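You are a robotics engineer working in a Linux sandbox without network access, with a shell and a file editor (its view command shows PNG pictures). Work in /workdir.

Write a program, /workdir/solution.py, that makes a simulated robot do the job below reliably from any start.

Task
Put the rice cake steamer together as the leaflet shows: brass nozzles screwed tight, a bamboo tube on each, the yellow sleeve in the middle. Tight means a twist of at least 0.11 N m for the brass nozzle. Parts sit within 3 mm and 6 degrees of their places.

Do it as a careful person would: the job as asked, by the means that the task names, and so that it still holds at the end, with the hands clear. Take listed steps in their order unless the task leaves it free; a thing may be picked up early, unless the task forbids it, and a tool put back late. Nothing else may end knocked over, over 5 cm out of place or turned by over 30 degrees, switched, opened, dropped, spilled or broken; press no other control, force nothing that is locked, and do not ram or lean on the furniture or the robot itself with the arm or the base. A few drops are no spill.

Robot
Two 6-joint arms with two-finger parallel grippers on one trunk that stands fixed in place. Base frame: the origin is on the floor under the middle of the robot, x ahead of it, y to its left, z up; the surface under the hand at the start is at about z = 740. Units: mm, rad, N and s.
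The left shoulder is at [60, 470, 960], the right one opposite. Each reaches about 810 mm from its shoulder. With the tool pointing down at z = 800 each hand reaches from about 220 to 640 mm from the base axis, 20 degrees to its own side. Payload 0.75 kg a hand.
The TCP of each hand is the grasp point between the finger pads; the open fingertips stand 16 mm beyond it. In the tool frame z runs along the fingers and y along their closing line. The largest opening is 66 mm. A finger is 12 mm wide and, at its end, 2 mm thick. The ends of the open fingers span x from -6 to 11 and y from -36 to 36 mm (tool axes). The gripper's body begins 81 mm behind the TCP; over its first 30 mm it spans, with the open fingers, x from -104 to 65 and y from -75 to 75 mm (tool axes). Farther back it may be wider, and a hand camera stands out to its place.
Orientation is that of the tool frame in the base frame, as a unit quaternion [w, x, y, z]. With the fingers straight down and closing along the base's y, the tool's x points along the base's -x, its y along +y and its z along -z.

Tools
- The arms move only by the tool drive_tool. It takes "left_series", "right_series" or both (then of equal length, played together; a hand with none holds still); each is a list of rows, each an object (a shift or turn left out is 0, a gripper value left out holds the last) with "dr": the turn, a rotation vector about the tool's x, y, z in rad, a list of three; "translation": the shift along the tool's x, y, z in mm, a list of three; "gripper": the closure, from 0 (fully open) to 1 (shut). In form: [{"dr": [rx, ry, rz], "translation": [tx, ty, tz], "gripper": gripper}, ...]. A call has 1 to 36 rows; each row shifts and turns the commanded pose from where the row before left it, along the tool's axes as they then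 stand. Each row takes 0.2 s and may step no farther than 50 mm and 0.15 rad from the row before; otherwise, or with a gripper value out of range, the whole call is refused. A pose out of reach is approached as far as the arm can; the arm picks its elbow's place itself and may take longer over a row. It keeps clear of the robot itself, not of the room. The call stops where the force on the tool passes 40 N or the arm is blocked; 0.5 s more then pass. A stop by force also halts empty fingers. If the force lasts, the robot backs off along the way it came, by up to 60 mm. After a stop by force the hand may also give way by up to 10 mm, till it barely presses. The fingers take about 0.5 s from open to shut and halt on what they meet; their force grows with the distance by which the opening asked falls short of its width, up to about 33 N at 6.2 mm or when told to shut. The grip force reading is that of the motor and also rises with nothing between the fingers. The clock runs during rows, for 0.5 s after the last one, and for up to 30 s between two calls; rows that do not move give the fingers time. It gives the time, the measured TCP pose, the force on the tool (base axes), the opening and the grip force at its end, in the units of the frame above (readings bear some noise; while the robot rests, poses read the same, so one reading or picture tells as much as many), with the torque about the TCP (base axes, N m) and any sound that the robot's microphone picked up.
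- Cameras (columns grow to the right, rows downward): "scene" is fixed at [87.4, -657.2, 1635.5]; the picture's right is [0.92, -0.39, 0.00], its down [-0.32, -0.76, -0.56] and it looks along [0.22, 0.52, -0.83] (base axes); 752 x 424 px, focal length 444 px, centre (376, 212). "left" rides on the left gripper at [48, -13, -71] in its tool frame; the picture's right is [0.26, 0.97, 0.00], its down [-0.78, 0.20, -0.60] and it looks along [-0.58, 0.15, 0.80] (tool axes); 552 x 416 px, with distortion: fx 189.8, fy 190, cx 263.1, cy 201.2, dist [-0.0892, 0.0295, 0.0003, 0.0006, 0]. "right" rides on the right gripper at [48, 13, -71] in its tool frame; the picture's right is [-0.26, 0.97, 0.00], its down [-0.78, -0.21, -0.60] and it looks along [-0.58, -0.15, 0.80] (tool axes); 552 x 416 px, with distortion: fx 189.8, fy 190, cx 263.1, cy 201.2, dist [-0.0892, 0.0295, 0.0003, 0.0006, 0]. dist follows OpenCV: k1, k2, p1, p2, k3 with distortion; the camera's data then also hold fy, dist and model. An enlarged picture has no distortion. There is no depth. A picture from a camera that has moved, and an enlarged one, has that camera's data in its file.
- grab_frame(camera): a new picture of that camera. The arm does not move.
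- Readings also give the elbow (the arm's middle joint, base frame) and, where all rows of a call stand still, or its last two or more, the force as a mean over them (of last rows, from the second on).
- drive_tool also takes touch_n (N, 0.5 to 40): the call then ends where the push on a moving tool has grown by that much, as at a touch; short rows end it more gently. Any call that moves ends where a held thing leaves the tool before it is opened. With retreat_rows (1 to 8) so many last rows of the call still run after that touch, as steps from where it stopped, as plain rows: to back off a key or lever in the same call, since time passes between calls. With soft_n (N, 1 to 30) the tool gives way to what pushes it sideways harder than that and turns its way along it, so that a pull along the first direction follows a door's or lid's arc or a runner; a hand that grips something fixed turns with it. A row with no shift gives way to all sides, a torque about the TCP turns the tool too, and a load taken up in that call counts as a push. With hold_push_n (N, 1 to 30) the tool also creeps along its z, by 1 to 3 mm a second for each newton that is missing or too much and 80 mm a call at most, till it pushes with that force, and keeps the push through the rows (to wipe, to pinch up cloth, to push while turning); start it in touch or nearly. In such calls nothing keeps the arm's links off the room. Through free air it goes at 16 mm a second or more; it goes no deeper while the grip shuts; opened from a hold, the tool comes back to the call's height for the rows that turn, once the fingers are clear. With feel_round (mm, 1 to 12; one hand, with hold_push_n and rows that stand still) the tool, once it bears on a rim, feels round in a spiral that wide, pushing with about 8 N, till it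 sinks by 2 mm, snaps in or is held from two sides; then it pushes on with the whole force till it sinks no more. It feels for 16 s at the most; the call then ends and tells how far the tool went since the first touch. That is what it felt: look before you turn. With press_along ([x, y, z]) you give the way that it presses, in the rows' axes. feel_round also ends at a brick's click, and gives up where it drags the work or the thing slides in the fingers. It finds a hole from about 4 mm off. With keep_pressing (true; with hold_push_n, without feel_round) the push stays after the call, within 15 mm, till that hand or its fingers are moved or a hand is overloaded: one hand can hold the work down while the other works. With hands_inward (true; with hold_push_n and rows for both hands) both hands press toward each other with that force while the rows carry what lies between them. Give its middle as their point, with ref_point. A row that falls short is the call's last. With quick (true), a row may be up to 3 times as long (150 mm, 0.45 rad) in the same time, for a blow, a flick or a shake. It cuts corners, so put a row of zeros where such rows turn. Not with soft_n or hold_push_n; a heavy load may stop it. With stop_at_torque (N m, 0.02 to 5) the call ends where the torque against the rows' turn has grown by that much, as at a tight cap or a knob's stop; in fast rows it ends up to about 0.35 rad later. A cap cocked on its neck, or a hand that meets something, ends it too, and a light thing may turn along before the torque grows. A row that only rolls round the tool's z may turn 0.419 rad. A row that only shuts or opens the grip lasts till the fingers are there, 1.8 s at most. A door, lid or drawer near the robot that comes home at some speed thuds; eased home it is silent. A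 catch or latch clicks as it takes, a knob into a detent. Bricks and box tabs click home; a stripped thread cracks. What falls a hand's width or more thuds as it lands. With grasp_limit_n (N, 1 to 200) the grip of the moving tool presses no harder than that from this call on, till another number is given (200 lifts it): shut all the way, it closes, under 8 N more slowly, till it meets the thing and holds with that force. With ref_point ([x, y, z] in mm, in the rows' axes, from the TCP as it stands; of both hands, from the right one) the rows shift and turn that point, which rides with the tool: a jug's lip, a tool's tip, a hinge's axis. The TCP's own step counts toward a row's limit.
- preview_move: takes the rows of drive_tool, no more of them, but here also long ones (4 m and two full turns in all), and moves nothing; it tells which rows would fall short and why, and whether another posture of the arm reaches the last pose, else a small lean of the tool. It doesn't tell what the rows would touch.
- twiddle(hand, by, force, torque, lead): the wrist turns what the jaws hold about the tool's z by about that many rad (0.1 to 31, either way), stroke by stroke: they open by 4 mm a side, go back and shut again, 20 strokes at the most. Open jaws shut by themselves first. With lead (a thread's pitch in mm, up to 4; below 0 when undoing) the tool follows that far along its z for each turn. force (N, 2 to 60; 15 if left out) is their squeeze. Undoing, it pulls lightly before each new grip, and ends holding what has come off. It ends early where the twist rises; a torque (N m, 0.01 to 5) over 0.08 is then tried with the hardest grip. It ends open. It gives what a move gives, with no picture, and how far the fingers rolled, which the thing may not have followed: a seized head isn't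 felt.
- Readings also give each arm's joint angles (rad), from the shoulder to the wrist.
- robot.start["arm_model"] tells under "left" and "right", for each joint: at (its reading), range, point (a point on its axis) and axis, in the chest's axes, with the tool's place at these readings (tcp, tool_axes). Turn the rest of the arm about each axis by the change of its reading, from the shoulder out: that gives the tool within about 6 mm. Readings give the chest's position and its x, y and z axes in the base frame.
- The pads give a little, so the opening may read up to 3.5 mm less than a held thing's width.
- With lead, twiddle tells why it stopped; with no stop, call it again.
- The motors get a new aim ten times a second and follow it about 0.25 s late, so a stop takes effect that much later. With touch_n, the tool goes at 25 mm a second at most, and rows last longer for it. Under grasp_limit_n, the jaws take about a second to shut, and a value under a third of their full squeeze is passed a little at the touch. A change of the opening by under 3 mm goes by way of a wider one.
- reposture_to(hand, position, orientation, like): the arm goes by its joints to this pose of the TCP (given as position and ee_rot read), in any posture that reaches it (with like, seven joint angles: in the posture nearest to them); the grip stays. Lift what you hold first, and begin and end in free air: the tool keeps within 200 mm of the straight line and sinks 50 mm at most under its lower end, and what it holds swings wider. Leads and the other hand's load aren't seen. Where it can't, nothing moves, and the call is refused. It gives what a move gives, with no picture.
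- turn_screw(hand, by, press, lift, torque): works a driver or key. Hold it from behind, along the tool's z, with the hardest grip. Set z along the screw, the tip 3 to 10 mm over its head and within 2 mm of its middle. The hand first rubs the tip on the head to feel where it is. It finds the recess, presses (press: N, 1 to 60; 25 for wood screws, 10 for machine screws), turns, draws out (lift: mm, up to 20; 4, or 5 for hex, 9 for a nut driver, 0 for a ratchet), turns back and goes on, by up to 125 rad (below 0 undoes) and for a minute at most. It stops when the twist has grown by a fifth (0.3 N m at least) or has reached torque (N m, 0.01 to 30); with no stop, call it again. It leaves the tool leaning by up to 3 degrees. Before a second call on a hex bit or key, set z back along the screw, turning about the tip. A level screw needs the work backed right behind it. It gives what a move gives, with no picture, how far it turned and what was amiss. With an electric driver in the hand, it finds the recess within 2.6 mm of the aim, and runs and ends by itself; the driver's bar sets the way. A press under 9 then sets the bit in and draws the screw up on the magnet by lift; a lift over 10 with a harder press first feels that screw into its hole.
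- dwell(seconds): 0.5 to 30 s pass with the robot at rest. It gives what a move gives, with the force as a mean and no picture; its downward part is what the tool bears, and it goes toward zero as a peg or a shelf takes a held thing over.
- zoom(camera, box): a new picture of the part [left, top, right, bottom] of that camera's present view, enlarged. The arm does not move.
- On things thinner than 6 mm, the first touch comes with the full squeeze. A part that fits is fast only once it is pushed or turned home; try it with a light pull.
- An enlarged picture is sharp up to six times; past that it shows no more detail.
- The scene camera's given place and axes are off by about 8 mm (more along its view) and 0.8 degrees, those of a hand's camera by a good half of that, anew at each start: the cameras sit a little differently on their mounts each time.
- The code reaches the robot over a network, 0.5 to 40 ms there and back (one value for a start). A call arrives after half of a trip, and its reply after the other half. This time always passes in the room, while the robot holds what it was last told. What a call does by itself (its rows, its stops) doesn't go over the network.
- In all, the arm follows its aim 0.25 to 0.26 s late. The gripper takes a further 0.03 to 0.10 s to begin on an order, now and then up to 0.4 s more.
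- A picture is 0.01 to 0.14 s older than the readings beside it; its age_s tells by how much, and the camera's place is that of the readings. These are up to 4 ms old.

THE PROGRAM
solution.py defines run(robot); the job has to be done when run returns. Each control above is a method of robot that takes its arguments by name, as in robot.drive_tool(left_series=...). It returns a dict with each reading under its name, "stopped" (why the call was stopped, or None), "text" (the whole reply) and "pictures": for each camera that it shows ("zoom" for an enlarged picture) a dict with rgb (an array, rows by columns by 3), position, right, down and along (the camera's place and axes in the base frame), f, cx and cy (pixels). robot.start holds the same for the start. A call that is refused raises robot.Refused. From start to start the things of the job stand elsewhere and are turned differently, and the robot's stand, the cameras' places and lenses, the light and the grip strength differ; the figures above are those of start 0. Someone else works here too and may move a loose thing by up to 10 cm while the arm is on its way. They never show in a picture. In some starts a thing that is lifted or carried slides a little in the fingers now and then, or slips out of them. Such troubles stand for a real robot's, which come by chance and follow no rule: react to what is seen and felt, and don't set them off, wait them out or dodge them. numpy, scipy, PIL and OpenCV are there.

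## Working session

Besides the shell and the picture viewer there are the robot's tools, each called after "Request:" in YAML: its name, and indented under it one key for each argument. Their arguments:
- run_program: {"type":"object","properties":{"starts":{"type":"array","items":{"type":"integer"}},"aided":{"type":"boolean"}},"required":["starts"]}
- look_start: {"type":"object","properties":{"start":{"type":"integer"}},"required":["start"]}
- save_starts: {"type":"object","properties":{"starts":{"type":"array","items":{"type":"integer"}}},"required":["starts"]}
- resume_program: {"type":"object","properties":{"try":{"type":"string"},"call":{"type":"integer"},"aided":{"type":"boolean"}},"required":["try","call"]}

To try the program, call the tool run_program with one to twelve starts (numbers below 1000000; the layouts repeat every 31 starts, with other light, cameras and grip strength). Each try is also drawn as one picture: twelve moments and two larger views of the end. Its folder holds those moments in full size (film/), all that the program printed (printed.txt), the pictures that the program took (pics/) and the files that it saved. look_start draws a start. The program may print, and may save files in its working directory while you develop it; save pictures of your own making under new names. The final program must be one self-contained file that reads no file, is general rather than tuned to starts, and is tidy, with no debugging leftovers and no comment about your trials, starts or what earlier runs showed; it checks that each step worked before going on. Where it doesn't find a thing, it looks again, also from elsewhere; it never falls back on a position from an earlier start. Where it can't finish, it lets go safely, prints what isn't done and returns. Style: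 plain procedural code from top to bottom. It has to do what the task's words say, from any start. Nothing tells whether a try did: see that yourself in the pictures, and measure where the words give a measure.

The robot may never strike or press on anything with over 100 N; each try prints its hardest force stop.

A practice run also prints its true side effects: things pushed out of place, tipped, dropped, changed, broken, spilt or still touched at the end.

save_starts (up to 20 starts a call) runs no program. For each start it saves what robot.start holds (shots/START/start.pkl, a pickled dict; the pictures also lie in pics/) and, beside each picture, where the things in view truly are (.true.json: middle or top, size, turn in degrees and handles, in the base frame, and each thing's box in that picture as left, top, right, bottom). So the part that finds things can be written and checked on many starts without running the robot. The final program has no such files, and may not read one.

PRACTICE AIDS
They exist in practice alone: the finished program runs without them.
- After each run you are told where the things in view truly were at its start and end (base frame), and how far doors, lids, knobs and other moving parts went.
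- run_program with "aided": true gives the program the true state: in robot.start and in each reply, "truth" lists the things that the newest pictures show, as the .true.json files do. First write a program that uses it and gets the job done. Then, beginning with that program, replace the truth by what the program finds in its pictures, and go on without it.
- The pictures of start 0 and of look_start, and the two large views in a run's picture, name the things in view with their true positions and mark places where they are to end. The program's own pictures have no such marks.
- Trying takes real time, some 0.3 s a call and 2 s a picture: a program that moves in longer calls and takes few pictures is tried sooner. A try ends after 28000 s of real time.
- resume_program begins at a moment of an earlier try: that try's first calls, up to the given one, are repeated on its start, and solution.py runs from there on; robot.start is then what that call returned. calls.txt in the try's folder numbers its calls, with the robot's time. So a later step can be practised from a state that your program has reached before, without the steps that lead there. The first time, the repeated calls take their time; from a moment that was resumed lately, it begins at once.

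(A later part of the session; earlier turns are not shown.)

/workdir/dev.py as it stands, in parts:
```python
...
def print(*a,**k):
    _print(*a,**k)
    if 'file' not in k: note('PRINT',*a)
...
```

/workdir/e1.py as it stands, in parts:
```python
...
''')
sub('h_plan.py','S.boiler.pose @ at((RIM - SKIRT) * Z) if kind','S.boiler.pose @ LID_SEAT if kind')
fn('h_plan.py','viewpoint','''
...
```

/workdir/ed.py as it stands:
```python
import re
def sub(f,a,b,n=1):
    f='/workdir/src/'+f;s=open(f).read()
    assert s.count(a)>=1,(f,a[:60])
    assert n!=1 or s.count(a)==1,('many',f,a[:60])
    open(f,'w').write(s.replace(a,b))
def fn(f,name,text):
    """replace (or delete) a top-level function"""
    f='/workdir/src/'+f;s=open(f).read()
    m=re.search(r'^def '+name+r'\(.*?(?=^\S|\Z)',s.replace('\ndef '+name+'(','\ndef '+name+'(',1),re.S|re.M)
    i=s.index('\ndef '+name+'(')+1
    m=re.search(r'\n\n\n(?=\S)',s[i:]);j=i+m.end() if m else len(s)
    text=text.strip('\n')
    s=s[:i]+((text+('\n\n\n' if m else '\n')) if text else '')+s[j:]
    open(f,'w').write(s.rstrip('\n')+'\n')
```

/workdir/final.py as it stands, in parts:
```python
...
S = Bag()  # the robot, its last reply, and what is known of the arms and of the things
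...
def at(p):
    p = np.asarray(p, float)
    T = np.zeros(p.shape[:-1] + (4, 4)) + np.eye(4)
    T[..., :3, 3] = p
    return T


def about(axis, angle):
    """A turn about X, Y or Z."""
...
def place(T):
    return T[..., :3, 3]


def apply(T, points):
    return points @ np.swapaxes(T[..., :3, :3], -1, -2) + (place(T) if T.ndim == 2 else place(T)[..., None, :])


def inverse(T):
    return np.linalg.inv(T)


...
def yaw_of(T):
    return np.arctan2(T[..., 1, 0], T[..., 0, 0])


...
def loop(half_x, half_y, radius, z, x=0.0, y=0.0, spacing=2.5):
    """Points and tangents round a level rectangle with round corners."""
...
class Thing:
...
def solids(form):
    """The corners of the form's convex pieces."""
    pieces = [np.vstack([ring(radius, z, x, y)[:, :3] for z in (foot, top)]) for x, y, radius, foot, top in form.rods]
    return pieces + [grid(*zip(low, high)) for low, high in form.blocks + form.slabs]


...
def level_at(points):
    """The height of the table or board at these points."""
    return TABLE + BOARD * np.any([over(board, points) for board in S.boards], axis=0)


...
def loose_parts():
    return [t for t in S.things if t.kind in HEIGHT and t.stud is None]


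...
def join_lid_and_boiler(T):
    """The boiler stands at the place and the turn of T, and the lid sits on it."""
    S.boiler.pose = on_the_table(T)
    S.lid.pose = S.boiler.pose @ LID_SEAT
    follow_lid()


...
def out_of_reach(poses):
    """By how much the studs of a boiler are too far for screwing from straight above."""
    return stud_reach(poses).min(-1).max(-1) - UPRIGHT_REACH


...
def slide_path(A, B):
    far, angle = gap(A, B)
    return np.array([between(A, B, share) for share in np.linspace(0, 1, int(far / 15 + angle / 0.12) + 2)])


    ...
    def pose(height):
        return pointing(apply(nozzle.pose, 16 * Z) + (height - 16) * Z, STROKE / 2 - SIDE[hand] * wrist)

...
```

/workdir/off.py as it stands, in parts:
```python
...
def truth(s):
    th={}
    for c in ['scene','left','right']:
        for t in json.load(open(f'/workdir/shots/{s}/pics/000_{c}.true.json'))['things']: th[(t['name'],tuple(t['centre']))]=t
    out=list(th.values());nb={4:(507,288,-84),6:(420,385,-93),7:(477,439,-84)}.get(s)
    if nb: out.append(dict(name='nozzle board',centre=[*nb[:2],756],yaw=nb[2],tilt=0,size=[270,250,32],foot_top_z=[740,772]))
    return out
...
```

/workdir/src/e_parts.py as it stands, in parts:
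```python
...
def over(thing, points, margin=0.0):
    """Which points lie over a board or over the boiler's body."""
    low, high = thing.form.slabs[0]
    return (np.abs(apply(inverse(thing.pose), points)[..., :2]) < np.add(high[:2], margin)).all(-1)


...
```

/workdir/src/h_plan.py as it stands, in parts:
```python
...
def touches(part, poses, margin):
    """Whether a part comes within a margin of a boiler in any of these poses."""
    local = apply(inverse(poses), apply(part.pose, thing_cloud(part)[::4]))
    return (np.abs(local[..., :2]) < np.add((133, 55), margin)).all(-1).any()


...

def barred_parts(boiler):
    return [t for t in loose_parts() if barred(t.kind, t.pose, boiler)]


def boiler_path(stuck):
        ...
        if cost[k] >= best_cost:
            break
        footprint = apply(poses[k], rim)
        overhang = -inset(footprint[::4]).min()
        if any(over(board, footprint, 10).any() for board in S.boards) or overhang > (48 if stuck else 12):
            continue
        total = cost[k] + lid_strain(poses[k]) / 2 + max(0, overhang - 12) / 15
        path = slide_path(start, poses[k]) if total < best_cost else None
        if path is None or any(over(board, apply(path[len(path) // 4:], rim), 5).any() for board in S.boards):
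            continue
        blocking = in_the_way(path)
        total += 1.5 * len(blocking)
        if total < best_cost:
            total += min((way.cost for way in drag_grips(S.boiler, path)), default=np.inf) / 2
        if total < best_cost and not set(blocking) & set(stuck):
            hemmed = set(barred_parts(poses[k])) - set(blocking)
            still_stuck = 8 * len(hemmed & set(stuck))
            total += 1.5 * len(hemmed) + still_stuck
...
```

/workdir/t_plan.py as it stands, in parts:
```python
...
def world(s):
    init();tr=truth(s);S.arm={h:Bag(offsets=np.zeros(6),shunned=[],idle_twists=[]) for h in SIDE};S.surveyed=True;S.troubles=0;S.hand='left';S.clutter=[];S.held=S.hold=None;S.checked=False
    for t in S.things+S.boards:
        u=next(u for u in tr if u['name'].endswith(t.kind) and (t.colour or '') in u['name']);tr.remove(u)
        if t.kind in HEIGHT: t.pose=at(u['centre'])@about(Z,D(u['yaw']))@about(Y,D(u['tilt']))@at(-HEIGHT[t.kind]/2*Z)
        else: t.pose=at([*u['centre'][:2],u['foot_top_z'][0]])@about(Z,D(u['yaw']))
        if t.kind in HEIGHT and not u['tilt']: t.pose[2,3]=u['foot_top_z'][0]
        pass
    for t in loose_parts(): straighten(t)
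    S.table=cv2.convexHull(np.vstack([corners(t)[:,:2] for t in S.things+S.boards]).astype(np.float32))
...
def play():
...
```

```bash
cd /workdir; cat src/f_find.py
```

```text
# ---------------------------------------------------------------- finding the things in many views at once

CELL, LAYER, BORDER, FAINT_FIT, FAIR_FIT = 4.0, 8.0, 50, 0.2, 0.33
NEAREST_MIDDLE = 290  # a flat thing nearer to the robot than this would hang over the table's edge
MAP_X, MAP_Y = np.arange(0, 961, CELL), np.arange(-820, 861, CELL)
COLOURS = ("wood", "bamboo", "brass", "yellow", "red", "green", "dark")
OTHER_TILTS = {"nozzle": (((11, 21), 45, 0.55), ((90, 119, 180), 24, 0.3)), "sleeve": (((17,), 45, 0.4),), "tube": ()}


def tints(rgb, white):
    """Warmth, redness and brightness, against the grey of the table."""
    r, g, b = np.moveaxis(np.log(rgb + np.float32(5)) - white, -1, 0)
    return (r + g) / 2 - b, r - g, (r + g) / 2


def balance_colours(hand, views):
    """What grey and what wood look like to a hand's camera."""
    points = grid(np.arange(330, 700, 8), np.arange(-450, 600, 8), [TABLE])
    pixels = [(v, project(v, points)[0]) for v in views if v.hand == hand]
    rgb = np.vstack([lookup(v.rgb, u)[lookup(v.usable, u, False)] for v, u in pixels])
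    logs = np.log(rgb + np.float32(5))
    grey = logs[np.abs(logs[:, 0] - logs[:, 2]) < 0.35]
    S.arm[hand].white = np.median(grey - grey[:, 1:2], 0) + np.median(grey[:, 1])
    warmth, _, brightness = tints(rgb, S.arm[hand].white)
    S.arm[hand].wood = np.median(warmth[(warmth > 0.25) & (warmth < 0.65) & (brightness > -0.1)])


def colours(hand, rgb):
    """How well pixels match each of COLOURS, from 0 to 1."""
    warmth, redness, brightness = tints(rgb, S.arm[hand].white)
    warmth = warmth / S.arm[hand].wood

    def band(value, *knees):
        return np.interp(value, knees, (0, 1, 1, 0))

    golden = band(redness, -0.1, 0.03, 0.5, 0.65)
    return np.stack([band(warmth, 0.45, 0.7, 1.35, 1.7) * band(brightness, -0.9, -0.4, 8, 9) * (redness > -0.1),
                     band(warmth, 1.15, 1.4, 2.2, 2.9) * band(redness - 0.11 * warmth, -0.2, -0.1, 0.05, 0.1),
                     band(warmth, 1.4, 2.0, 4.0, 6.0) * golden, band(warmth, 2.2, 2.9, 20, 21) * golden,
                     band(redness, 0.45, 0.65, 8, 9), band(redness, -9, -8, -0.3, -0.15),
                     band(brightness, -9, -8, -1.0, -0.5) * band(warmth, -9, -8, 0.7, 1.4)], -1)


def overlay(views, z, sample):
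    """The weighted mean of what the views show in a level plane."""
    points = grid(MAP_X, MAP_Y, [z]).reshape(len(MAP_X), len(MAP_Y), 3)
    total, weights = None, np.full(points.shape[:2] + (1,), 0.05, np.float32)
    for view in views:
        x, y, _ = place(view.camera)
        near = tuple(slice(*np.searchsorted(axis, [c - 360, c + 360])) for axis, c in ((MAP_X, x + 120), (MAP_Y, y)))
        pixels = project(view, points[near])[0].astype(np.float32)
        weight = lookup(view.usable, pixels, False) * (250 / length(points[near] - place(view.camera)).clip(200)) ** 3
        values = sample(view, pixels) * weight[..., None].astype(np.float32)
        total = np.zeros(points.shape[:2] + values.shape[2:], values.dtype) if total is None else total
        total[near] += values
        weights[near] += weight[..., None]
    return total / weights


def colour_maps(views, top):
    """For each height up to top, in steps of LAYER: how well each of COLOURS shows there."""
    classes = {id(view): (255 * colours(view.hand, view.rgb)).astype(np.uint8) for view in views}
    return np.array([overlay(views, z, lambda view, pixels: lookup(classes[id(view)], pixels)).astype(np.uint8)
                     for z in np.arange(TABLE + LAYER, top, LAYER)])


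def shade(painted, colour):
    return painted[..., COLOURS.index(colour)] / np.float32(255)


def shade_at(layers, points):
    k, i, j = (np.rint((points[..., axis] - low) / step).astype(int).clip(0, size - 1) for axis, low, step, size
               in zip((2, 0, 1), (TABLE + LAYER, MAP_X[0], MAP_Y[0]), (LAYER, CELL, CELL), layers.shape))
    return layers[k, i, j]


def edge_map(views, z):
    """The edges in a level plane, as complex numbers with twice the direction across them."""
    def sample(view, pixels):
        fine = cv2.resize(pixels, None, fx=2, fy=2)
        gx, gy = (cv2.remap(g, fine, None, cv2.INTER_LINEAR).astype(np.float32) for g in (view.gx, view.gy))
        du, dv = np.moveaxis(cv2.Sobel(fine, -1, 0, 1) + np.complex64(1j) * cv2.Sobel(fine, -1, 1, 0), -1, 0)[..., None]
        doubled = ((gx * du + gy * dv) ** 2).sum(2) / (np.abs(du * dv.conj()) + 1e-6)[..., 0]
        doubled /= np.abs(doubled) + np.float32(1.5 * view.faint) ** 2
        return cv2.GaussianBlur(np.dstack([doubled.real, doubled.imag]), (0, 0), 1.4)[::2, ::2]

    return overlay(views, z, sample) @ [1, 1j]


def moved(image, offset):
    """The inner part of a map, as seen from an offset."""
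    i, j = BORDER + int(round(offset[0] / CELL)), BORDER + int(round(offset[1] / CELL))
    return image[i:i + len(MAP_X) - 2 * BORDER, j:j + len(MAP_Y) - 2 * BORDER]


def peaks(scores, poses, count, apart, near=None):
    """The best scores and poses, given a map of scores for each pose at the origin; anywhere, or near a point."""
    scores = np.array(scores, np.float32)
    best, which, found = scores.max(0), scores.argmax(0), []
    x, y = MAP_X[BORDER:-BORDER, None], MAP_Y[None, BORDER:-BORDER]
    if near is not None:
        best[np.hypot(x - near[0], y - near[1]) > 130] = -9
    for _ in range(count):
        i, j = np.unravel_index(best.argmax(), best.shape)
        found.append((best[i, j], at([x[i, 0], y[0, j], 0]) @ poses[which[i, j]]))
        best[np.hypot(x - x[i, 0], y - y[0, j]) < apart] = -9
    return found


def best_first(results):
    return sorted(results, key=lambda result: -result[0])


def flat_guesses(views, wood, kind, feet, near=None):
    """Poses at which the outer edge of a boiler, a lid or a board shows."""
    rim, found = FORMS[kind].lines[0], []
    rim = rim[np.abs(rim[:, 3:5]).max(1) > 0.99999][::3]
    for foot in feet:
        edges = edge_map(views, foot + rim[0, 2])
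        poses, scores = at(foot * Z) @ about(Z, np.radians(np.arange(0, 180, 3))), []
        for T in poses:
            facing = (edges * np.exp(-2j * yaw_of(T))).real.astype(np.float32)
            points = apply(T, rim[:, :3])
            score = sum(moved(facing, p) * float(ty**2 - tx**2) for p, (tx, ty) in zip(points, rim[:, 3:5]))
            if "board" in kind:
                score += sum(moved(wood, 0.94 * p) - moved(wood, 1.08 * p) for p in points)
            else:
                score -= sum(moved(wood, 0.7 * p) for p in points) / 2
            scores.append(score / len(rim))
        found += peaks(scores, poses, 8, 35, near)
    return [T for _, T in best_first(found)]


def lid_guesses(painted, count=4):
    """Poses, however tilted, at which the lid's brass studs and dark tabs show on its bare plate."""
    wood, brass, dark = (shade(painted, colour) for colour in ("wood", "brass", "dark"))
    dots = np.array([layer - 1.5 * cv2.GaussianBlur(layer, (0, 0), 4) for layer in brass])
    dots *= (MAP_X > NEAREST_MIDDLE - 70)[:, None] & (MAP_X < 760)[:, None] & (np.abs(MAP_Y) < 660)
    k, i, j = np.unravel_index(np.argsort(-dots, None)[:1200], dots.shape)
    yaw, pitch, bank = np.radians(grid(range(0, 180, 5), range(-28, 29, 7), range(-60, 61, 10))).T
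    turns, found = about(Z, yaw) @ about(Y, pitch) @ about(X, bank) @ at(-(PLATE + 5) * Z), []
    studs = apply(turns, grid(STUDS, [0], [PLATE + 5]))
    tabs = apply(turns, grid((-10, 10), (-TAB_Y, TAB_Y), [PLATE + 9]))
    plate = apply(turns, grid((-95, -35, 35, 95), (-25, 25), [PLATE + 3]))
    filled, lowest = np.maximum(wood, np.maximum(brass, dark)), apply(turns, solids(FORMS["lid"])[-1])[..., 2].min(1)
    for p in np.c_[MAP_X[i], MAP_Y[j], TABLE + LAYER * (k + 1)]:
        score = shade_at(dots, studs + p).min(1)
        score += (shade_at(dark, tabs + p).mean(1) - shade_at(filled, plate + p).mean(1)) / 2
        score -= (p[2] + lowest < TABLE - 8) | (p[2] + lowest > TABLE + RIM + 15)
        found.append((score.max(), at(p) @ turns[score.argmax()]))
    guesses = []
    for _, T in best_first(found):
        if len(guesses) < count and all(length(place(T) - place(other)) > 12 for other in guesses):
            guesses.append(T)
    return guesses


def resting_poses(kind, tilts, yaws):
    """A round part over the origin, tilted and turned, with its lowest point at height 0."""
    poses = np.array([about(Z, np.radians(yaw)) @ about(Y, np.radians(tilt)) @ at(-HEIGHT[kind] / 3 * Z)
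                      for tilt in tilts for yaw in (yaws if tilt % 180 else [0])])
    return at(-apply(poses, np.vstack(solids(FORMS[kind])))[..., 2:].min(1) * Z) @ poses


def round_guesses(layers, kind, feet, count):
    """Poses at which a round part is filled with its colour, but not what lies beside it."""
    def rings(grow, beyond):
        return np.vstack([ring(radius + grow, z)[::4, :3] for _, _, radius, foot, top in FORMS[kind].rods
                          for z in np.linspace(foot - beyond, top + beyond, int((top - foot) / 16) + 2)])

    def mean_at(points):
        heights = np.clip(np.rint((points[:, 2] - TABLE) / LAYER).astype(int) - 1, 0, len(layers) - 1)
        return sum(moved(layers[k], p) for k, p in zip(heights, points)) / len(points)

    found = []
    for foot in feet:
        for tilt in (0,) if kind == "nozzle" else (0, 90):
            poses, scores = at(foot * Z) @ resting_poses(kind, [tilt], range(0, 180, 12)), []
            for T in poses:
                hull = cv2.convexHull(apply(T, np.vstack(solids(FORMS[kind])))[:, :2].astype(np.float32))
                around = [p for p in apply(T, np.vstack([rings(8, -3), rings(-4, 9)]))
                          if cv2.pointPolygonTest(hull, p[:2].tolist(), True) < -5]
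                scores.append(mean_at(apply(T, rings(-4, -3))) - 0.6 * mean_at(np.array(around)))
            found += peaks(scores, poses, count, 26)
    return found


def nearest(views, p, count):
    """The views that show a point best."""
    shown = [v for v in views if lookup(v.usable, project(v, p[None])[0], False)[0]]
    return sorted(shown, key=lambda v: length(place(v.camera) - p))[:count]


def best_fit(views, kind, poses, tilt, others):
    """The share and the pose of the best fit near any of the guessed poses."""
    views = nearest(views, apply(poses[0], np.vstack(solids(FORMS[kind]))).mean(0), 6 if kind in HEIGHT else 10)
    across = np.arange(-12, 13, 3)
    poses = scan(views, FORMS[kind], poses, grid(across, across, (-8, -4, 0, 4, 8)), 3, others)
    fits = [fit(views, FORMS[kind], T, (4, 4, 4), tilt, (4, 3, 2, 1.5), others) for T in poses]
    return best_first((share, T) for T, share in fits)[0]


def core(kind, T):
    return apply(T, grid((-6, 0, 6), (-6, 0, 6), np.linspace(5, HEIGHT[kind] - 5, 8)))


def clashes(kind, T, others):
    """Whether a round part would share its place with another thing; on a stud, with one of its own kind."""
    if stud_under(kind, T) is not None:
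        others = [o for o in others if o.kind == kind]
    return any(inside(o.form, apply(inverse(o.pose), core(kind, T))).any() for o in others)


def flat_candidates(views, painted, thing):
    """Where a boiler, a lid or a board may be. A lid with parts on it stays on the boiler, and near its old place."""
    kind, wood, on_boiler = thing.kind, shade(painted, "wood")[0], TABLE + RIM - SKIRT
    if thing is S.lid and S.lid_on and mounted_parts():
        return flat_guesses(views, wood, kind, [on_boiler], place(thing.pose))[:6]
    feet = [TABLE] if thing is not S.lid else [TABLE, TABLE + BOARD] + [on_boiler] * (S.table is not None)
    rivals = [place(o.pose) for o in but(thing, S.boards if thing in S.boards else [S.boiler, S.lid])]
    guesses = [T for T in flat_guesses(views, wood, kind, feet) if T[0, 3] > NEAREST_MIDDLE
               and all(length(place(T) - p) > 110 or abs(T[2, 3] - p[2]) > 30 for p in rivals)]
    return guesses[:3] + (lid_guesses(painted) if thing is S.lid else [])


def search_flat(views, painted, thing):
    """The shares and poses of the best few fits of a boiler, a lid or a board."""
    others = but(thing, [S.boiler, S.lid] + S.boards)
    if thing is S.lid:
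        bank, pitch, yaw = grid((0, -0.09, 0.09), (0, -0.06, 0.06), (0, -0.04, 0.04)).T
        turns, tilt = about(Z, yaw) @ about(Y, pitch) @ about(X, bank), (4, 4, 3)
    else:
        yaws = {"boiler": (0,), "nozzle board": (0, 180), "tube board": (0, 90, 180, 270)}[thing.kind]
        turns, tilt = about(Z, np.radians(yaws)), (0, 0, 3)
    return [best_fit(views, thing.kind, T @ turns, tilt, others) for T in flat_candidates(views, painted, thing)]


def find_flat(views, painted, thing):
    """One that was seen before is taken to be where it was, unless it fits clearly better elsewhere."""
    before, results = thing.pose, [(FAINT_FIT, None)]
    if before is not None:
        tilt = (3, 3, 3) if thing is S.lid else (0, 0, 3)
        share, T = best_fit(views, thing.kind, [before], tilt, but(thing, S.things))
        results += [(share + 0.08, T), (FAINT_FIT + (0.01 * S.lid_on if thing is S.lid else 0.08), before)]
    if best_first(results)[0][0] < 0.48:
        results += search_flat(views, painted, thing)
    found = best_first(results)[0][1]
    if found is None:
        raise Trouble(f"the {thing} isn't found")
    thing.pose = found
    if thing is S.lid and before is not None:
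        S.lid.pose = lid_like(before)
        follow_lid()


def fit_round(views, kind, guess, others):
    """A short part may also lean on a board's edge, and a nozzle may lie in several ways."""
    share, T = best_fit(views, kind, [guess], (4, 4, 8 * (tilt_of(guess) > 1)), others)
    for tilts, step, enough in OTHER_TILTS[kind]:
        if share < enough and tilt_of(guess) < 1:
            poses = at(place(guess) - 3 * Z) @ resting_poses(kind, tilts, range(0, 360, step))
            share, T = best_first([(share, T), best_fit(views, kind, poses, (8, 8, 8), others)])[0]
    return share, T


def find_round(views, painted, things, feet, others):
    """Find the loose round parts; one that has slipped may sit on a stud. The surest guesses go first."""
    results, others = [], list(others)
    for kind, colour in dict.fromkeys((t.kind, t.colour) for t in things):
        wanted = [t for t in things if t.colour == colour]
        layers, seats = shade(painted, colour), [seat(kind, stud, False) for stud in bare(kind)] * S.lid_on
        guesses = round_guesses(layers, kind, feet, 3 * len(wanted) + 1)
        for filled, guess in best_first(guesses + [(shade_at(layers, core(kind, T)).mean(), T) for T in seats]):
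            afloat = guess[2, 3] > TABLE + RIM - SKIRT and not over(S.boiler, place(guess), 20)
            if filled < 0.12 or afloat or clashes(kind, guess, others):
                continue
            share, T = fit_round(views, kind, guess, others)
            results.append((share * filled**0.3, share, T, wanted))
            thing = next((t for t in wanted if t.pose is None), None)
            if share > 0.4 and not clashes(kind, T, others):
                thing.pose = T
                others.append(thing)
                if thing is wanted[-1]:
                    break
    for _, share, T, wanted in best_first(results):
        thing = next((t for t in wanted if t.pose is None), None)
        if thing and share > FAINT_FIT and not clashes(thing.kind, T, others):
            thing.pose = T
            others.append(thing)


def confirm(views, thing):
    """Measure a thing where it is believed to be; forget its place if it isn't there."""
    if thing.pose is not None:
        share, T = best_fit(views, thing.kind, [thing.pose], (3, 3, 3), but(thing, S.things))
        thing.pose = T if share > FAIR_FIT else None


def straighten(thing):
    """Let a thing rest exactly on the table or on a board. Tells whether it stands level there."""
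    if thing.pose[2, 2] < -0.5 and thing.kind in ("tube", "sleeve"):
        thing.pose = thing.pose @ at(HEIGHT[thing.kind] * Z) @ about(X, np.pi)
    foot = place(thing.pose)
    levels = [TABLE] if thing in S.boards else level_at(foot + ring(8, 0)[:, :3])
    level = min(levels, key=lambda z: abs(z - foot[2]))
    stands = abs(foot[2] - level) < 15 and tilt_of(thing.pose) < np.radians(9 if thing.kind in HEIGHT else 2)
    if stands:
        x, y, _ = apply(thing.pose, HEIGHT.get(thing.kind, 0) / 2 * Z)
        thing.pose = at([x, y, level]) @ about(Z, yaw_of(thing.pose))
    elif thing.kind in HEIGHT:
        cloud = apply(thing.pose, thing_cloud(thing))
        air = (cloud[:, 2] - level_at(cloud)).min()
        thing.pose = at(-air * Z * (abs(air) < 6)) @ thing.pose
    return stands


def find_things(views):
    """Check the believed places of the loose things, and search for those that aren't there."""
    painted = colour_maps(views, 865 if S.table is None else 930)
    if S.lid_on:
        find_flat(views, painted, S.lid)
        S.lid_on = bool(S.lid.pose[2, 3] > TABLE + RIM / 2)
    if S.lid_on:
        S.boiler.pose = on_the_table(S.lid.pose)
    for thing in S.boards if S.lid_on else [S.boiler, S.lid] + S.boards:
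        find_flat(views, painted, thing)
    for thing in loose_parts():
        confirm(views, thing)
    lost = [t for t in S.things if t.pose is None]
    feet = [TABLE + BOARD / 2] + [TABLE + RIM - SKIRT + PLATE] * S.lid_on
    find_round(views, painted, lost, feet, but(None, S.things))


def find_clutter(spots):
    """Discs that cover what else stands on the table, from the spots of it that the views share."""
    spots = spots[(spots[:, 2] > TABLE + 25) & (spots[:, 2] < TABLE + 450) & (spots[:, 0] > 450)]
    for thing in but(None, S.things + S.boards):
        box, local = np.vstack(solids(thing.form)), apply(inverse(thing.pose), spots)
        spots = spots[((local < box.min(0) - 25) | (local > box.max(0) + 25)).any(1)]
    crowded = (length(spots[:, None] - spots) < 60).sum(1) >= 3
    return [ring(25, z + 25, x, y)[::4, :3] for x, y, z in spots[crowded]]
```

Request:
save_starts:
  starts: [16,17,18,19,20,21,22,23,24]

```text
shots/16: start.pkl, pics/000_scene.true.json, pics/000_right.true.json, pics/000_left.true.json
shots/17: start.pkl, pics/000_scene.true.json, pics/000_right.true.json, pics/000_left.true.json
shots/18: start.pkl, pics/000_scene.true.json, pics/000_right.true.json, pics/000_left.true.json
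shots/19: start.pkl, pics/000_scene.true.json, pics/000_right.true.json, pics/000_left.true.json
shots/20: start.pkl, pics/000_scene.true.json, pics/000_right.true.json, pics/000_left.true.json
shots/21: start.pkl, pics/000_scene.true.json, pics/000_right.true.json, pics/000_left.true.json
shots/22: start.pkl, pics/000_scene.true.json, pics/000_right.true.json, pics/000_left.true.json
shots/23: start.pkl, pics/000_scene.true.json, pics/000_right.true.json, pics/000_left.true.json
shots/24: start.pkl, pics/000_scene.true.json, pics/000_right.true.json, pics/000_left.true.json
```

```bash
cd /workdir; python - <<'E'
from ed import *
sub('h_plan.py','''def barred_parts(boiler):
''','''def is_open(path, rim):
    """Whether a boiler on this path keeps off the boards, and off the lid with room for the fingers round it."""
    later = path[len(path) // 4:]
    if not S.lid_on and (touches(S.lid, later, 12) or touches(S.lid, path[-1], (15, 45))):
        return False
    return not any(over(board, apply(later, rim), 5).any() for board in S.boards)


def barred_parts(boiler):
''')
sub('h_plan.py','''        if path is None or any(over(board, apply(path[len(path) // 4:], rim), 5).any() for board in S.boards):
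''','''        if path is None or not is_open(path, rim):
''')
E
sed -n 1,62p src/e_parts.py; cat t_find.py | head -20
python - <<'E'
import os;os.chdir('/workdir')
exec(open('off.py').read())
for s in range(25):
    t=truth(s);n=[u['name'] for u in t]
    g=lambda k:[(u['centre'],u['yaw'],u['tilt']) for u in t if u['name'].endswith(k)]
    print(s,len(t),g('boiler'),g('lid'),[u[0][:2] for u in g('board')])
E
```

```text
# ---------------------------------------------------------------- the things, each from the middle of its foot

TABLE, BOARD, RIM, SKIRT = 740.0, 10.0, 65.0, 8.0
PLATE, STUD_TOP, STUDS, TAB_Y = 12.0, 21.1, (-70.0, 0.0, 70.0), 50.9
DISC_TOP, THREAD = 12.0, 4.5  # a nozzle rests THREAD over the plate before it is screwed down
LID_SEAT = at((RIM - SKIRT) * Z)


def board_form(half_x, half_y, pegs):
    return shape([loop(half_x, half_y, 1, BOARD)], [(x, 44, 8, BOARD, 23) for x in pegs],
                 [([-half_x, half_y - 6, BOARD], [half_x, half_y, 32])],
                 [([-half_x, -half_y, 0], [half_x, half_y, BOARD])])


FORMS = {
    "boiler": shape([loop(115, 55, 8.5, RIM), loop(113, 53, 6.5, RIM)],
                    blocks=[([115, -21.6, 43], [133, 21.6, 48]), ([-133, -21.6, 43], [-115, 21.6, 48])],
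                    slabs=[([-115, -55, 0], [115, 55, RIM - 1])]),
    "lid": shape([loop(116.4, 56.8, 9.5, PLATE)] + [ring(r, STUD_TOP, x) for x in STUDS for r in (4.7, 3.3)],
                 [(x, 0, 5.8, PLATE, STUD_TOP - 2) for x in STUDS],
                 [([-17.4, y - 3.5, PLATE], [17.4, y + 3.5, 29]) for y in (-TAB_Y, TAB_Y)],
                 [([-117.5, -58, SKIRT - 2], [117.5, 58, PLATE])]),
    "nozzle": shape([ring(19.9, 0), ring(19.65, DISC_TOP), ring(9, DISC_TOP), ring(7, 35), ring(3.95, 35)],
                    [(0, 0, 19.9, 0, DISC_TOP - 0.2), (0, 0, 9, DISC_TOP, 31)]),
    "tube": shape([ring(r, z) for r in (13.4, 10.5) for z in (0.3, 109.7)] + [ring(14.4, 53.5), ring(14.4, 56.5)],
                  [(0, 0, 14.1, 0.5, 109.2)]),
    "sleeve": shape([ring(18.2, 0), ring(15, 0), ring(18.2, 55), ring(15, 55)], [(0, 0, 19, 0.5, 54)]),
    "nozzle board": board_form(135, 125, ()),
    "tube board": board_form(110, 110, STUDS),
}
# What shows of the boiler under its lid: its dark handles, short of their bevels.
HANDLES = shape(blocks=[([115, -21.4, 44], [131.8, 21.4, 48]), ([-131.8, -21.4, 44], [-115, 21.4, 48])],
                slabs=FORMS["boiler"].slabs)
HEIGHT = {"nozzle": 35.0, "tube": 110.0, "sleeve": 55.0}
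ROUND_PARTS = ([("sleeve", "red"), ("sleeve", "green"), ("sleeve", "yellow")]
               + 3 * [("tube", "bamboo")] + 3 * [("nozzle", "brass")])


class Thing:
    """stud is the number of the stud that a part has been put on; turned and tight tell how far a nozzle is screwed."""

    def __init__(self, kind, colour=None):
        self.kind, self.colour, self.form = kind, colour, FORMS[kind]
        self.pose, self.stud, self.turned, self.tight = None, None, 0.0, False

    def __str__(self):
        return f"{self.colour} {self.kind}" if self.colour else self.kind


def solids(form):
    """The corners of the form's convex pieces."""
    pieces = [np.vstack([ring(radius, z, x, y)[:, :3] for z in (foot, top)]) for x, y, radius, foot, top in form.rods]
    return pieces + [grid(*zip(low, high)) for low, high in form.blocks + form.slabs]


def corners(thing):
    return apply(thing.pose, np.vstack(solids(thing.form)))


def thing_cloud(thing):
exec(open('off.py').read())
def init():
    S.table=None;S.lid_on=False
    S.things=[Thing('boiler'),Thing('lid')]+[Thing(*kc) for kc in ROUND_PARTS];S.boiler,S.lid=S.things[:2];S.boards=[Thing('nozzle board'),Thing('tube board')]
def compare(s):
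    tr=truth(s);es=[];out=[]
    for t in but(None,S.things+S.boards):
        c=[u for u in tr if u['name'].endswith(t.kind) and (t.colour or '').replace('brass','') in u['name']]
        m=apply(t.pose,HEIGHT.get(t.kind,0)/2*Z);u=min(c,key=lambda u:length(m[:2]-u['centre'][:2]));es.append((t,u,m[:2]-u['centre'][:2]))
    e0=np.median([e for _,_,e in es],0)
    for t,u,e in es:
        dy=(np.degrees(yaw_of(t.pose))-u['yaw']+90*(1+('board' in t.kind)))%(180*(1+('board' in t.kind)))-90*(1+('board' in t.kind))
        bad=length(e-e0)>5 or abs(np.degrees(tilt_of(t.pose))-u['tilt'])>4 or (t.kind not in HEIGHT and abs(dy)>2)
        out.append(f"{t.kind[0]}{length(e-e0):.0f}"+(f"[BAD {t.kind} {pp(t.pose)} true {u['centre']} {u['yaw']} {u['tilt']}]" if bad else f"(T{np.degrees(tilt_of(t.pose)):.0f}/{u['tilt']})" if u['tilt'] else ''))
    return f"{len(es)} {e0} "+' '.join(out)
if __name__=='__main__':
  for s in map(int,sys.argv[1:]):
    views,(errors,firm,spots)=cal(s);t0=time.time();ts=[];init()
    for h in SIDE: balance_colours(h,views)
    find_things(views);ts.append(time.time()-t0)
0 13 [([482.0, -120.0, 772.0], -92.0, 0)] [([468.0, 167.0, 764.0], -91.0, 0)] [[428.0, 168.0], [391.0, -428.0]]
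1 14 [([476.0, 26.0, 772.0], -8.0, 0)] [([504.0, 327.0, 764.0], -93.0, 0)] [[464.0, 329.0], [460.0, -255.0]]
2 13 [([451.0, 20.0, 772.0], -32.0, 0)] [([485.0, 368.0, 764.0], -87.0, 0)] [[403.0, -242.0], [445.0, 366.0]]
3 14 [([439.0, 24.0, 772.0], -94.0, 0)] [([505.0, 319.0, 764.0], -91.0, 0)] [[465.0, 320.0], [410.0, -255.0]]
4 13 [([567.0, 34.0, 772.0], -179.0, 0)] [([547.0, 293.0, 764.0], -84.0, 0)] [[510.0, -305.0], [507, 288]]
5 13 [([568.0, 14.0, 772.0], -88.0, 0)] [([516.0, 410.0, 764.0], -90.0, 0)] [[466.0, -273.0], [471.0, 349.0]]
6 13 [([436.0, 77.0, 772.0], -85.0, 0)] [([383.0, 534.0, 761.0], 175.0, 6)] [[410.0, -205.0], [420, 385]]
7 13 [([594.0, 137.0, 772.0], -91.0, 0)] [([517.0, 443.0, 764.0], -84.0, 0)] [[444.0, -141.0], [477, 439]]
8 13 [([504.0, -15.0, 772.0], -85.0, 0)] [([494.0, 313.0, 764.0], -81.0, 0)] [[397.0, -324.0], [455.0, 307.0]]
9 13 [([571.0, 13.0, 772.0], -98.0, 0)] [([525.0, 339.0, 764.0], -91.0, 0)] [[460.0, -255.0], [485.0, 339.0]]
10 14 [([441.0, -40.0, 772.0], -86.0, 0)] [([432.0, 296.0, 764.0], -100.0, 0)] [[360.0, -305.0], [393.0, 303.0]]
11 13 [([506.0, -101.0, 772.0], 24.0, 0)] [([530.0, 192.0, 764.0], -104.0, 0)] [[455.0, -346.0], [491.0, 202.0]]
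12 14 [([499.0, -30.0, 772.0], -93.0, 0)] [([459.0, 266.0, 764.0], -91.0, 0)] [[410.0, -305.0], [419.0, 267.0]]
13 13 [([513.0, -132.0, 772.0], -11.0, 0)] [([536.0, 211.0, 764.0], -101.0, 0)] [[497.0, 219.0], [456.0, -354.0]]
14 14 [([540.0, 125.0, 772.0], -90.0, 0)] [([532.0, 459.0, 764.0], -88.0, 0)] [[455.0, -159.0], [492.0, 457.0]]
15 13 [([505.0, -13.0, 772.0], -4.0, 0)] [([517.0, 223.0, 764.0], -105.0, 0)] [[478.0, 233.0], [460.0, -355.0]]
16 12 [([590.0, -25.0, 772.0], -90.0, 0)] [([543.0, 287.0, 764.0], -92.0, 0)] [[485.0, -293.0]]
17 14 [([474.0, -125.0, 772.0], 90.0, 0)] [([443.0, 169.0, 764.0], -89.0, 0)] [[403.0, 168.0], [395.0, -418.0]]
18 13 [([551.0, -36.0, 772.0], -88.0, 0)] [([536.0, 266.0, 764.0], -90.0, 0)] [[496.0, 266.0], [460.0, -305.0]]
19 13 [([468.0, 8.0, 772.0], -89.0, 0)] [([520.0, 424.0, 764.0], 85.0, 0)] [[482.0, 364.0], [410.0, -255.0]]
20 13 [([432.0, 15.0, 772.0], 180.0, 0)] [([502.0, 277.0, 764.0], 105.0, 0)] [[410.0, -255.0]]
21 13 [([517.0, -4.0, 772.0], -180.0, 0)] [([519.0, 390.0, 764.0], -98.0, 0)] [[489.0, -251.0], [476.0, 328.0]]
22 14 [([490.0, -75.0, 772.0], -90.0, 0)] [([471.0, 219.0, 764.0], -90.0, 0)] [[431.0, 220.0], [397.0, -387.0]]
23 14 [([475.0, -69.0, 772.0], -86.0, 0)] [([504.0, 287.0, 764.0], 103.0, 0)] [[458.0, 260.0], [398.0, -358.0]]
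24 13 [([559.0, 25.0, 772.0], -81.0, 0)] [([395.0, 163.0, 762.0], -93.0, 3)] [[460.0, -255.0], [474.0, 327.0]]
```

```bash
cd /workdir; cat > t_rand.py <<'E'
import sys;_a=sys.argv;sys.argv=['x'];exec(open('t_plan.py').read());sys.argv=_a
from shapely_free import apart
def hull(t,T=None): return cv2.convexHull(apply(t.pose if T is None else T,np.vstack(solids(t.form)))[:,:2].astype(np.float32))[:,0]
def scatter(seed):
    r=np.random.default_rng(seed);world(int(r.choice([s for s in range(25) if s not in(16,20)])))
    front=S.table[:,0,0].min();mid=np.mean([b.pose[1,3] for b in S.boards])
    placed=[]
    for t in S.things:
        for k in range(3000):
            if k or t is S.lid or r.random()<.3:
                wide=(150 if t is S.boiler else 260 if t is S.lid else 480)
                p=np.array([r.uniform(front+20,600),mid+r.uniform(-wide,wide),0])
                yaw=r.uniform(0,6.28) if r.random()<.4 else np.pi/2+r.normal()*.15
                p[2]=level_at(p);t.pose=at(p)@about(Z,yaw)
            h=hull(t)
            if h[:,0].min()<front-2 or h[:,0].max()>690: continue
            if t is S.boiler and any(apart(h,hull(b))<5 for b in S.boards): continue
            if t is S.lid and apart(h,hull(S.boards[1]))<5: continue
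            if all(apart(h,hull(o))>15 for o in placed): break
        placed.append(t)
_drag=drag
def drag(way,goal):
    A=S.boiler.pose;B=goal@inverse(way.thing.pose)@A
    for o in loose_parts()+[S.lid]*(not S.lid_on)+S.boards:
        d=min(apart(hull(S.boiler,T) if o not in S.boards else apply(T,loop(115,55,8,0)[:,:3])[:,:2],hull(o)) for T in slide_path(A,B))
        if d<2: out.append(f'HIT {o}')
    _drag(way,goal);out[-1]+=way.thing.kind[0]
    if S.lid_on: join_lid_and_boiler(way.thing.pose)
for s in sys.argv[1:]:
    if s[0]=='L': world(int(s[1:]))
    else: scatter(int(s))
    print(s,'B',place(S.boiler.pose)[:2].astype(int),int(np.degrees(yaw_of(S.boiler.pose))%180),'L',place(S.lid.pose)[:2].astype(int),int(np.degrees(yaw_of(S.lid.pose))%180),play(),f'far{out_of_reach(S.boiler.pose):.0f}',flush=True)
E
cat > shapely_free.py <<'E'
import numpy as np
def apart(a,b):
    t=np.linspace(0,2*np.pi,360,endpoint=False);d=np.c_[np.cos(t),np.sin(t)]
    return ((b@d.T).min(0)-(a@d.T).max(0)).max()
E
export OMP_NUM_THREADS=1 OPENBLAS_NUM_THREADS=1 OPENCV_FOR_THREADS_NUM=1
(timeout 500 python t_rand.py L24 $(seq 0 14) > a.txt 2>&1 & timeout 500 python t_rand.py $(seq 15 30) > b.txt 2>&1; wait); cat a.txt b.txt | sed -E 's/ [LR]:[nts][0-9]+\([0-9.]+\)(drop[0-9]+)?//g'
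```

```text
Traceback (most recent call last):
  File "/workdir/t_rand.py", line 32, in <module>
    print(s,'B',place(S.boiler.pose)[:2].astype(int),int(np.degrees(yaw_of(S.boiler.pose))%180),'L',place(S.lid.pose)[:2].astype(int),int(np.degrees(yaw_of(S.lid.pose))%180),play(),f'far{out_of_reach(S.boiler.pose):.0f}',flush=True)
                                                                                                                                                                              ~~~~^^
  File "<string>", line 30, in play
  File "/workdir/src/j_main.py", line 180, in next_step
    step = step_for_room() if S.lid_on or not lid_lies_on_boiler() else None
           ~~~~~~~~~~~~~^^
  File "/workdir/src/j_main.py", line 84, in step_for_room
    too_far = untightened() and out_of_reach(S.boiler.pose) > (16 if S.lid_on else 8)
                                ~~~~~~~~~~~~^^^^^^^^^^^^^^^
  File "/workdir/src/h_plan.py", line 203, in out_of_reach
    return stud_reach(poses).min(-1).max(-1) - UPRIGHT_REACH
           ~~~~~~~~~~^^^^^^^
  File "/workdir/src/h_plan.py", line 198, in stud_reach
    return np.stack([length((stud_places(poses) - shoulder(hand))[..., :2]) for hand in SIDE], -1)
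                                                  ~~~~~~~~^^^^^^
  File "/workdir/src/a_core.py", line 110, in shoulder
    return np.array([60.0, SIDE[hand] * 470.0, 960.0]) + S.arm[hand].shift
                                                         ^^^^^^^^^^^^^^^^^
AttributeError: 'types.SimpleNamespace' object has no attribute 'shift'
Traceback (most recent call last):
  File "/workdir/t_rand.py", line 32, in <module>
    print(s,'B',place(S.boiler.pose)[:2].astype(int),int(np.degrees(yaw_of(S.boiler.pose))%180),'L',place(S.lid.pose)[:2].astype(int),int(np.degrees(yaw_of(S.lid.pose))%180),play(),f'far{out_of_reach(S.boiler.pose):.0f}',flush=True)
                                                                                                                                                                              ~~~~^^
  File "<string>", line 30, in play
  File "/workdir/src/j_main.py", line 180, in next_step
    step = step_for_room() if S.lid_on or not lid_lies_on_boiler() else None
           ~~~~~~~~~~~~~^^
  File "/workdir/src/j_main.py", line 84, in step_for_room
    too_far = untightened() and out_of_reach(S.boiler.pose) > (16 if S.lid_on else 8)
                                ~~~~~~~~~~~~^^^^^^^^^^^^^^^
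  File "/workdir/src/h_plan.py", line 203, in out_of_reach
    return stud_reach(poses).min(-1).max(-1) - UPRIGHT_REACH
           ~~~~~~~~~~^^^^^^^
  File "/workdir/src/h_plan.py", line 198, in stud_reach
    return np.stack([length((stud_places(poses) - shoulder(hand))[..., :2]) for hand in SIDE], -1)
                                                  ~~~~~~~~^^^^^^
  File "/workdir/src/a_core.py", line 110, in shoulder
    return np.array([60.0, SIDE[hand] * 470.0, 960.0]) + S.arm[hand].shift
                                                         ^^^^^^^^^^^^^^^^^
AttributeError: 'types.SimpleNamespace' object has no attribute 'shift'
```

```bash
cd /workdir; sed -i 's/Bag(offsets=np.zeros(6),shunned/Bag(offsets=np.zeros(6),shift=np.zeros(3),shunned/' t_plan.py
cat > pr.sh <<'E'
export OMP_NUM_THREADS=1 OPENBLAS_NUM_THREADS=1 OPENCV_FOR_THREADS_NUM=1
(timeout 560 python t_rand.py $1 > a.txt 2>&1 & timeout 560 python t_rand.py $2 > b.txt 2>&1; wait); cat a.txt b.txt | sed -E 's/ [LR]:[nts][0-9]+\([0-9.]+\)(drop[0-9]+)?//g; s/\[ +/[/g; s/ +/ /g; s/ [LR]:([nts])[0-9]+>\[[-0-9 ]+\]\([0-9.]+\)/ \1>/g'
E
sh pr.sh "L24 $(seq -s ' ' 0 14)" "$(seq -s ' ' 15 30)"
```

```text
L24 B [559 25] 99 L [395 163] 87 40s L:drag24x-38>[552 36]y80(2.4)b s> s> n> R:drag24x73>[416 -68]y0(3.5)b L:l20(1.3) far14
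0 B [517 5] 79 L [547 258] 13 10s s> t> n> n> R:drag24x3>[375 -12]y90(1.8)b L:l0(0.4) far-16
1 B [441 -40] 94 L [426 248] 73 6s L:l20(1.5) s> far7
2 B [505 10] 97 L [437 284] 92 7s s> t> n> L:drag24x3>[376 12]y90(1.2)b L:l0(0.3) far-16
3 B [532 79] 155 L [304 10] 91 19s L:drag24x3>[472 35]y90(1.2)b L:l0(0.4) L:drag0x-0>[384 -20]y90(0.0)l far-17
4 B [474 -125] 90 L [442 100] 167 7s R:drag0x-0>[392 -116]y90(0.0)b L:l30(3.6) s> far-33
5 B [505 -13] 176 L [530 175] 159 6s n> R:drag12x-2>[376 -28]y90(1.7)b L:l0(0.4) far-29
6 B [441 -40] 94 L [315 236] 91 5s n> L:l20(1.6) far7
7 B [475 -69] 94 L [314 130] 87 4s R:drag0x0>[384 -116]y40(0.0)b t> n> n> FAIL no hand gets at the lid far-23
8 B [474 -125] 90 L [334 -126] 88 26s t> n> s> R:drag0x-0>[496 -172]y90(0.0)b R:l0(0.2) n> t> far-1
9 B [518 58] 79 L [375 -1] 82 13s L:l0(0.5) n> L:drag10x1>[384 20]y90(0.5)l far-17
10 B [482 -34] 131 L [594 219] 81 7s s> R:drag0x0>[408 -28]y80(0.0)b L:l0(0.5) far-9
11 B [439 24] 86 L [588 244] 101 6s n> L:drag0x-0>[383 20]y90(0.0)b L:l0(0.1) far-17
12 B [540 125] 90 L [362 294] 95 9s n> L:drag0x-0>[400 75]y10(0.0)b L:l0(0.4) far-13
13 B [490 -75] 90 L [327 -81] 87 35s R:drag12x2>[496 -44]y90(0.6)b R:drag12x2>[496 -116]y90(0.6)b s> R:drag0x-0>[496 -140]y90(0.0)b R:l0(0.4) R:drag0x-0>[344 -44]y90(0.0)l far-45
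14 B [439 24] 86 L [590 -72] 91 5s L:drag0x-0>[392 28]y100(0.0)b R:l30(2.9) far-19
15 B [475 -69] 94 L [424 193] 95 12s t> R:drag0x-0>[392 -92]y90(0.0)b L:l20(1.5) t> far-14
16 B [499 -30] 87 L [319 227] 87 7s n> R:drag0x35>[392 -44]y90(1.2)b L:l10(1.1) far-18
17 B [476 -59] 138 L [418 235] 105 7s s> n> R:drag0x-0>[384 -43]y80(0.0)b L:l0(0.7) far-14
18 B [490 -75] 90 L [339 -138] 101 18s R:drag0x-0>[488 -52]y100(0.0)b R:l0(0.3) R:drag0x-0>[376 -92]y30(0.0)l far-13
19 B [513 -132] 169 L [503 149] 32 8s t> R:drag0x-0>[432 -108]y160(0.5)b L:l30(2.5) far-19
20 B [490 -75] 90 L [355 113] 84 23s t> t> t> R:drag0x0>[400 -116]y20(0.0)b R:l30(2.0) far-17
21 B [436 77] 95 L [585 7] 91 10s s> FAIL no hand gets at the lid far28
22 B [557 -12] 81 L [372 7] 93 26s n> R:drag35x-5>[544 -36]y90(2.3)b R:l20(1.2) R:drag20x-3>[384 -20]y90(1.1)l far-17
23 B [482 -120] 88 L [335 -125] 82 13s R:drag0x-0>[496 -180]y80(0.0)b R:l0(0.2) n> t> far2
24 B [504 -15] 95 L [364 148] 78 9s s> R:drag24x3>[392 -83]y10(1.2)b L:l20(1.9) far-7
25 B [462 -96] 86 L [450 128] 21 6s R:drag0x-0>[424 -115]y160(0.5)b L:l30(2.7) far-30
26 B [457 6] 45 L [493 296] 91 5s L:drag0x-0>[391 19]y60(0.0)b L:l0(0.2) far-13
27 B [482 -120] 88 L [333 -182] 95 19s t> R:drag0x-0>[496 -156]y100(0.0)b R:l0(0.2) n> far-1
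28 B [505 -13] 176 L [565 173] 86 6s n> R:drag12x-2>[376 -28]y90(1.7)b L:l0(0.2) far-29
29 B [475 -69] 94 L [455 193] 150 9s t> R:drag0x-0>[392 -44]y90(0.0)b L:l10(0.8) far-18
30 B [451 20] 148 L [438 261] 35 5s L:drag12x-2>[376 27]y30(0.6)b L:l0(0.2) far-17
```

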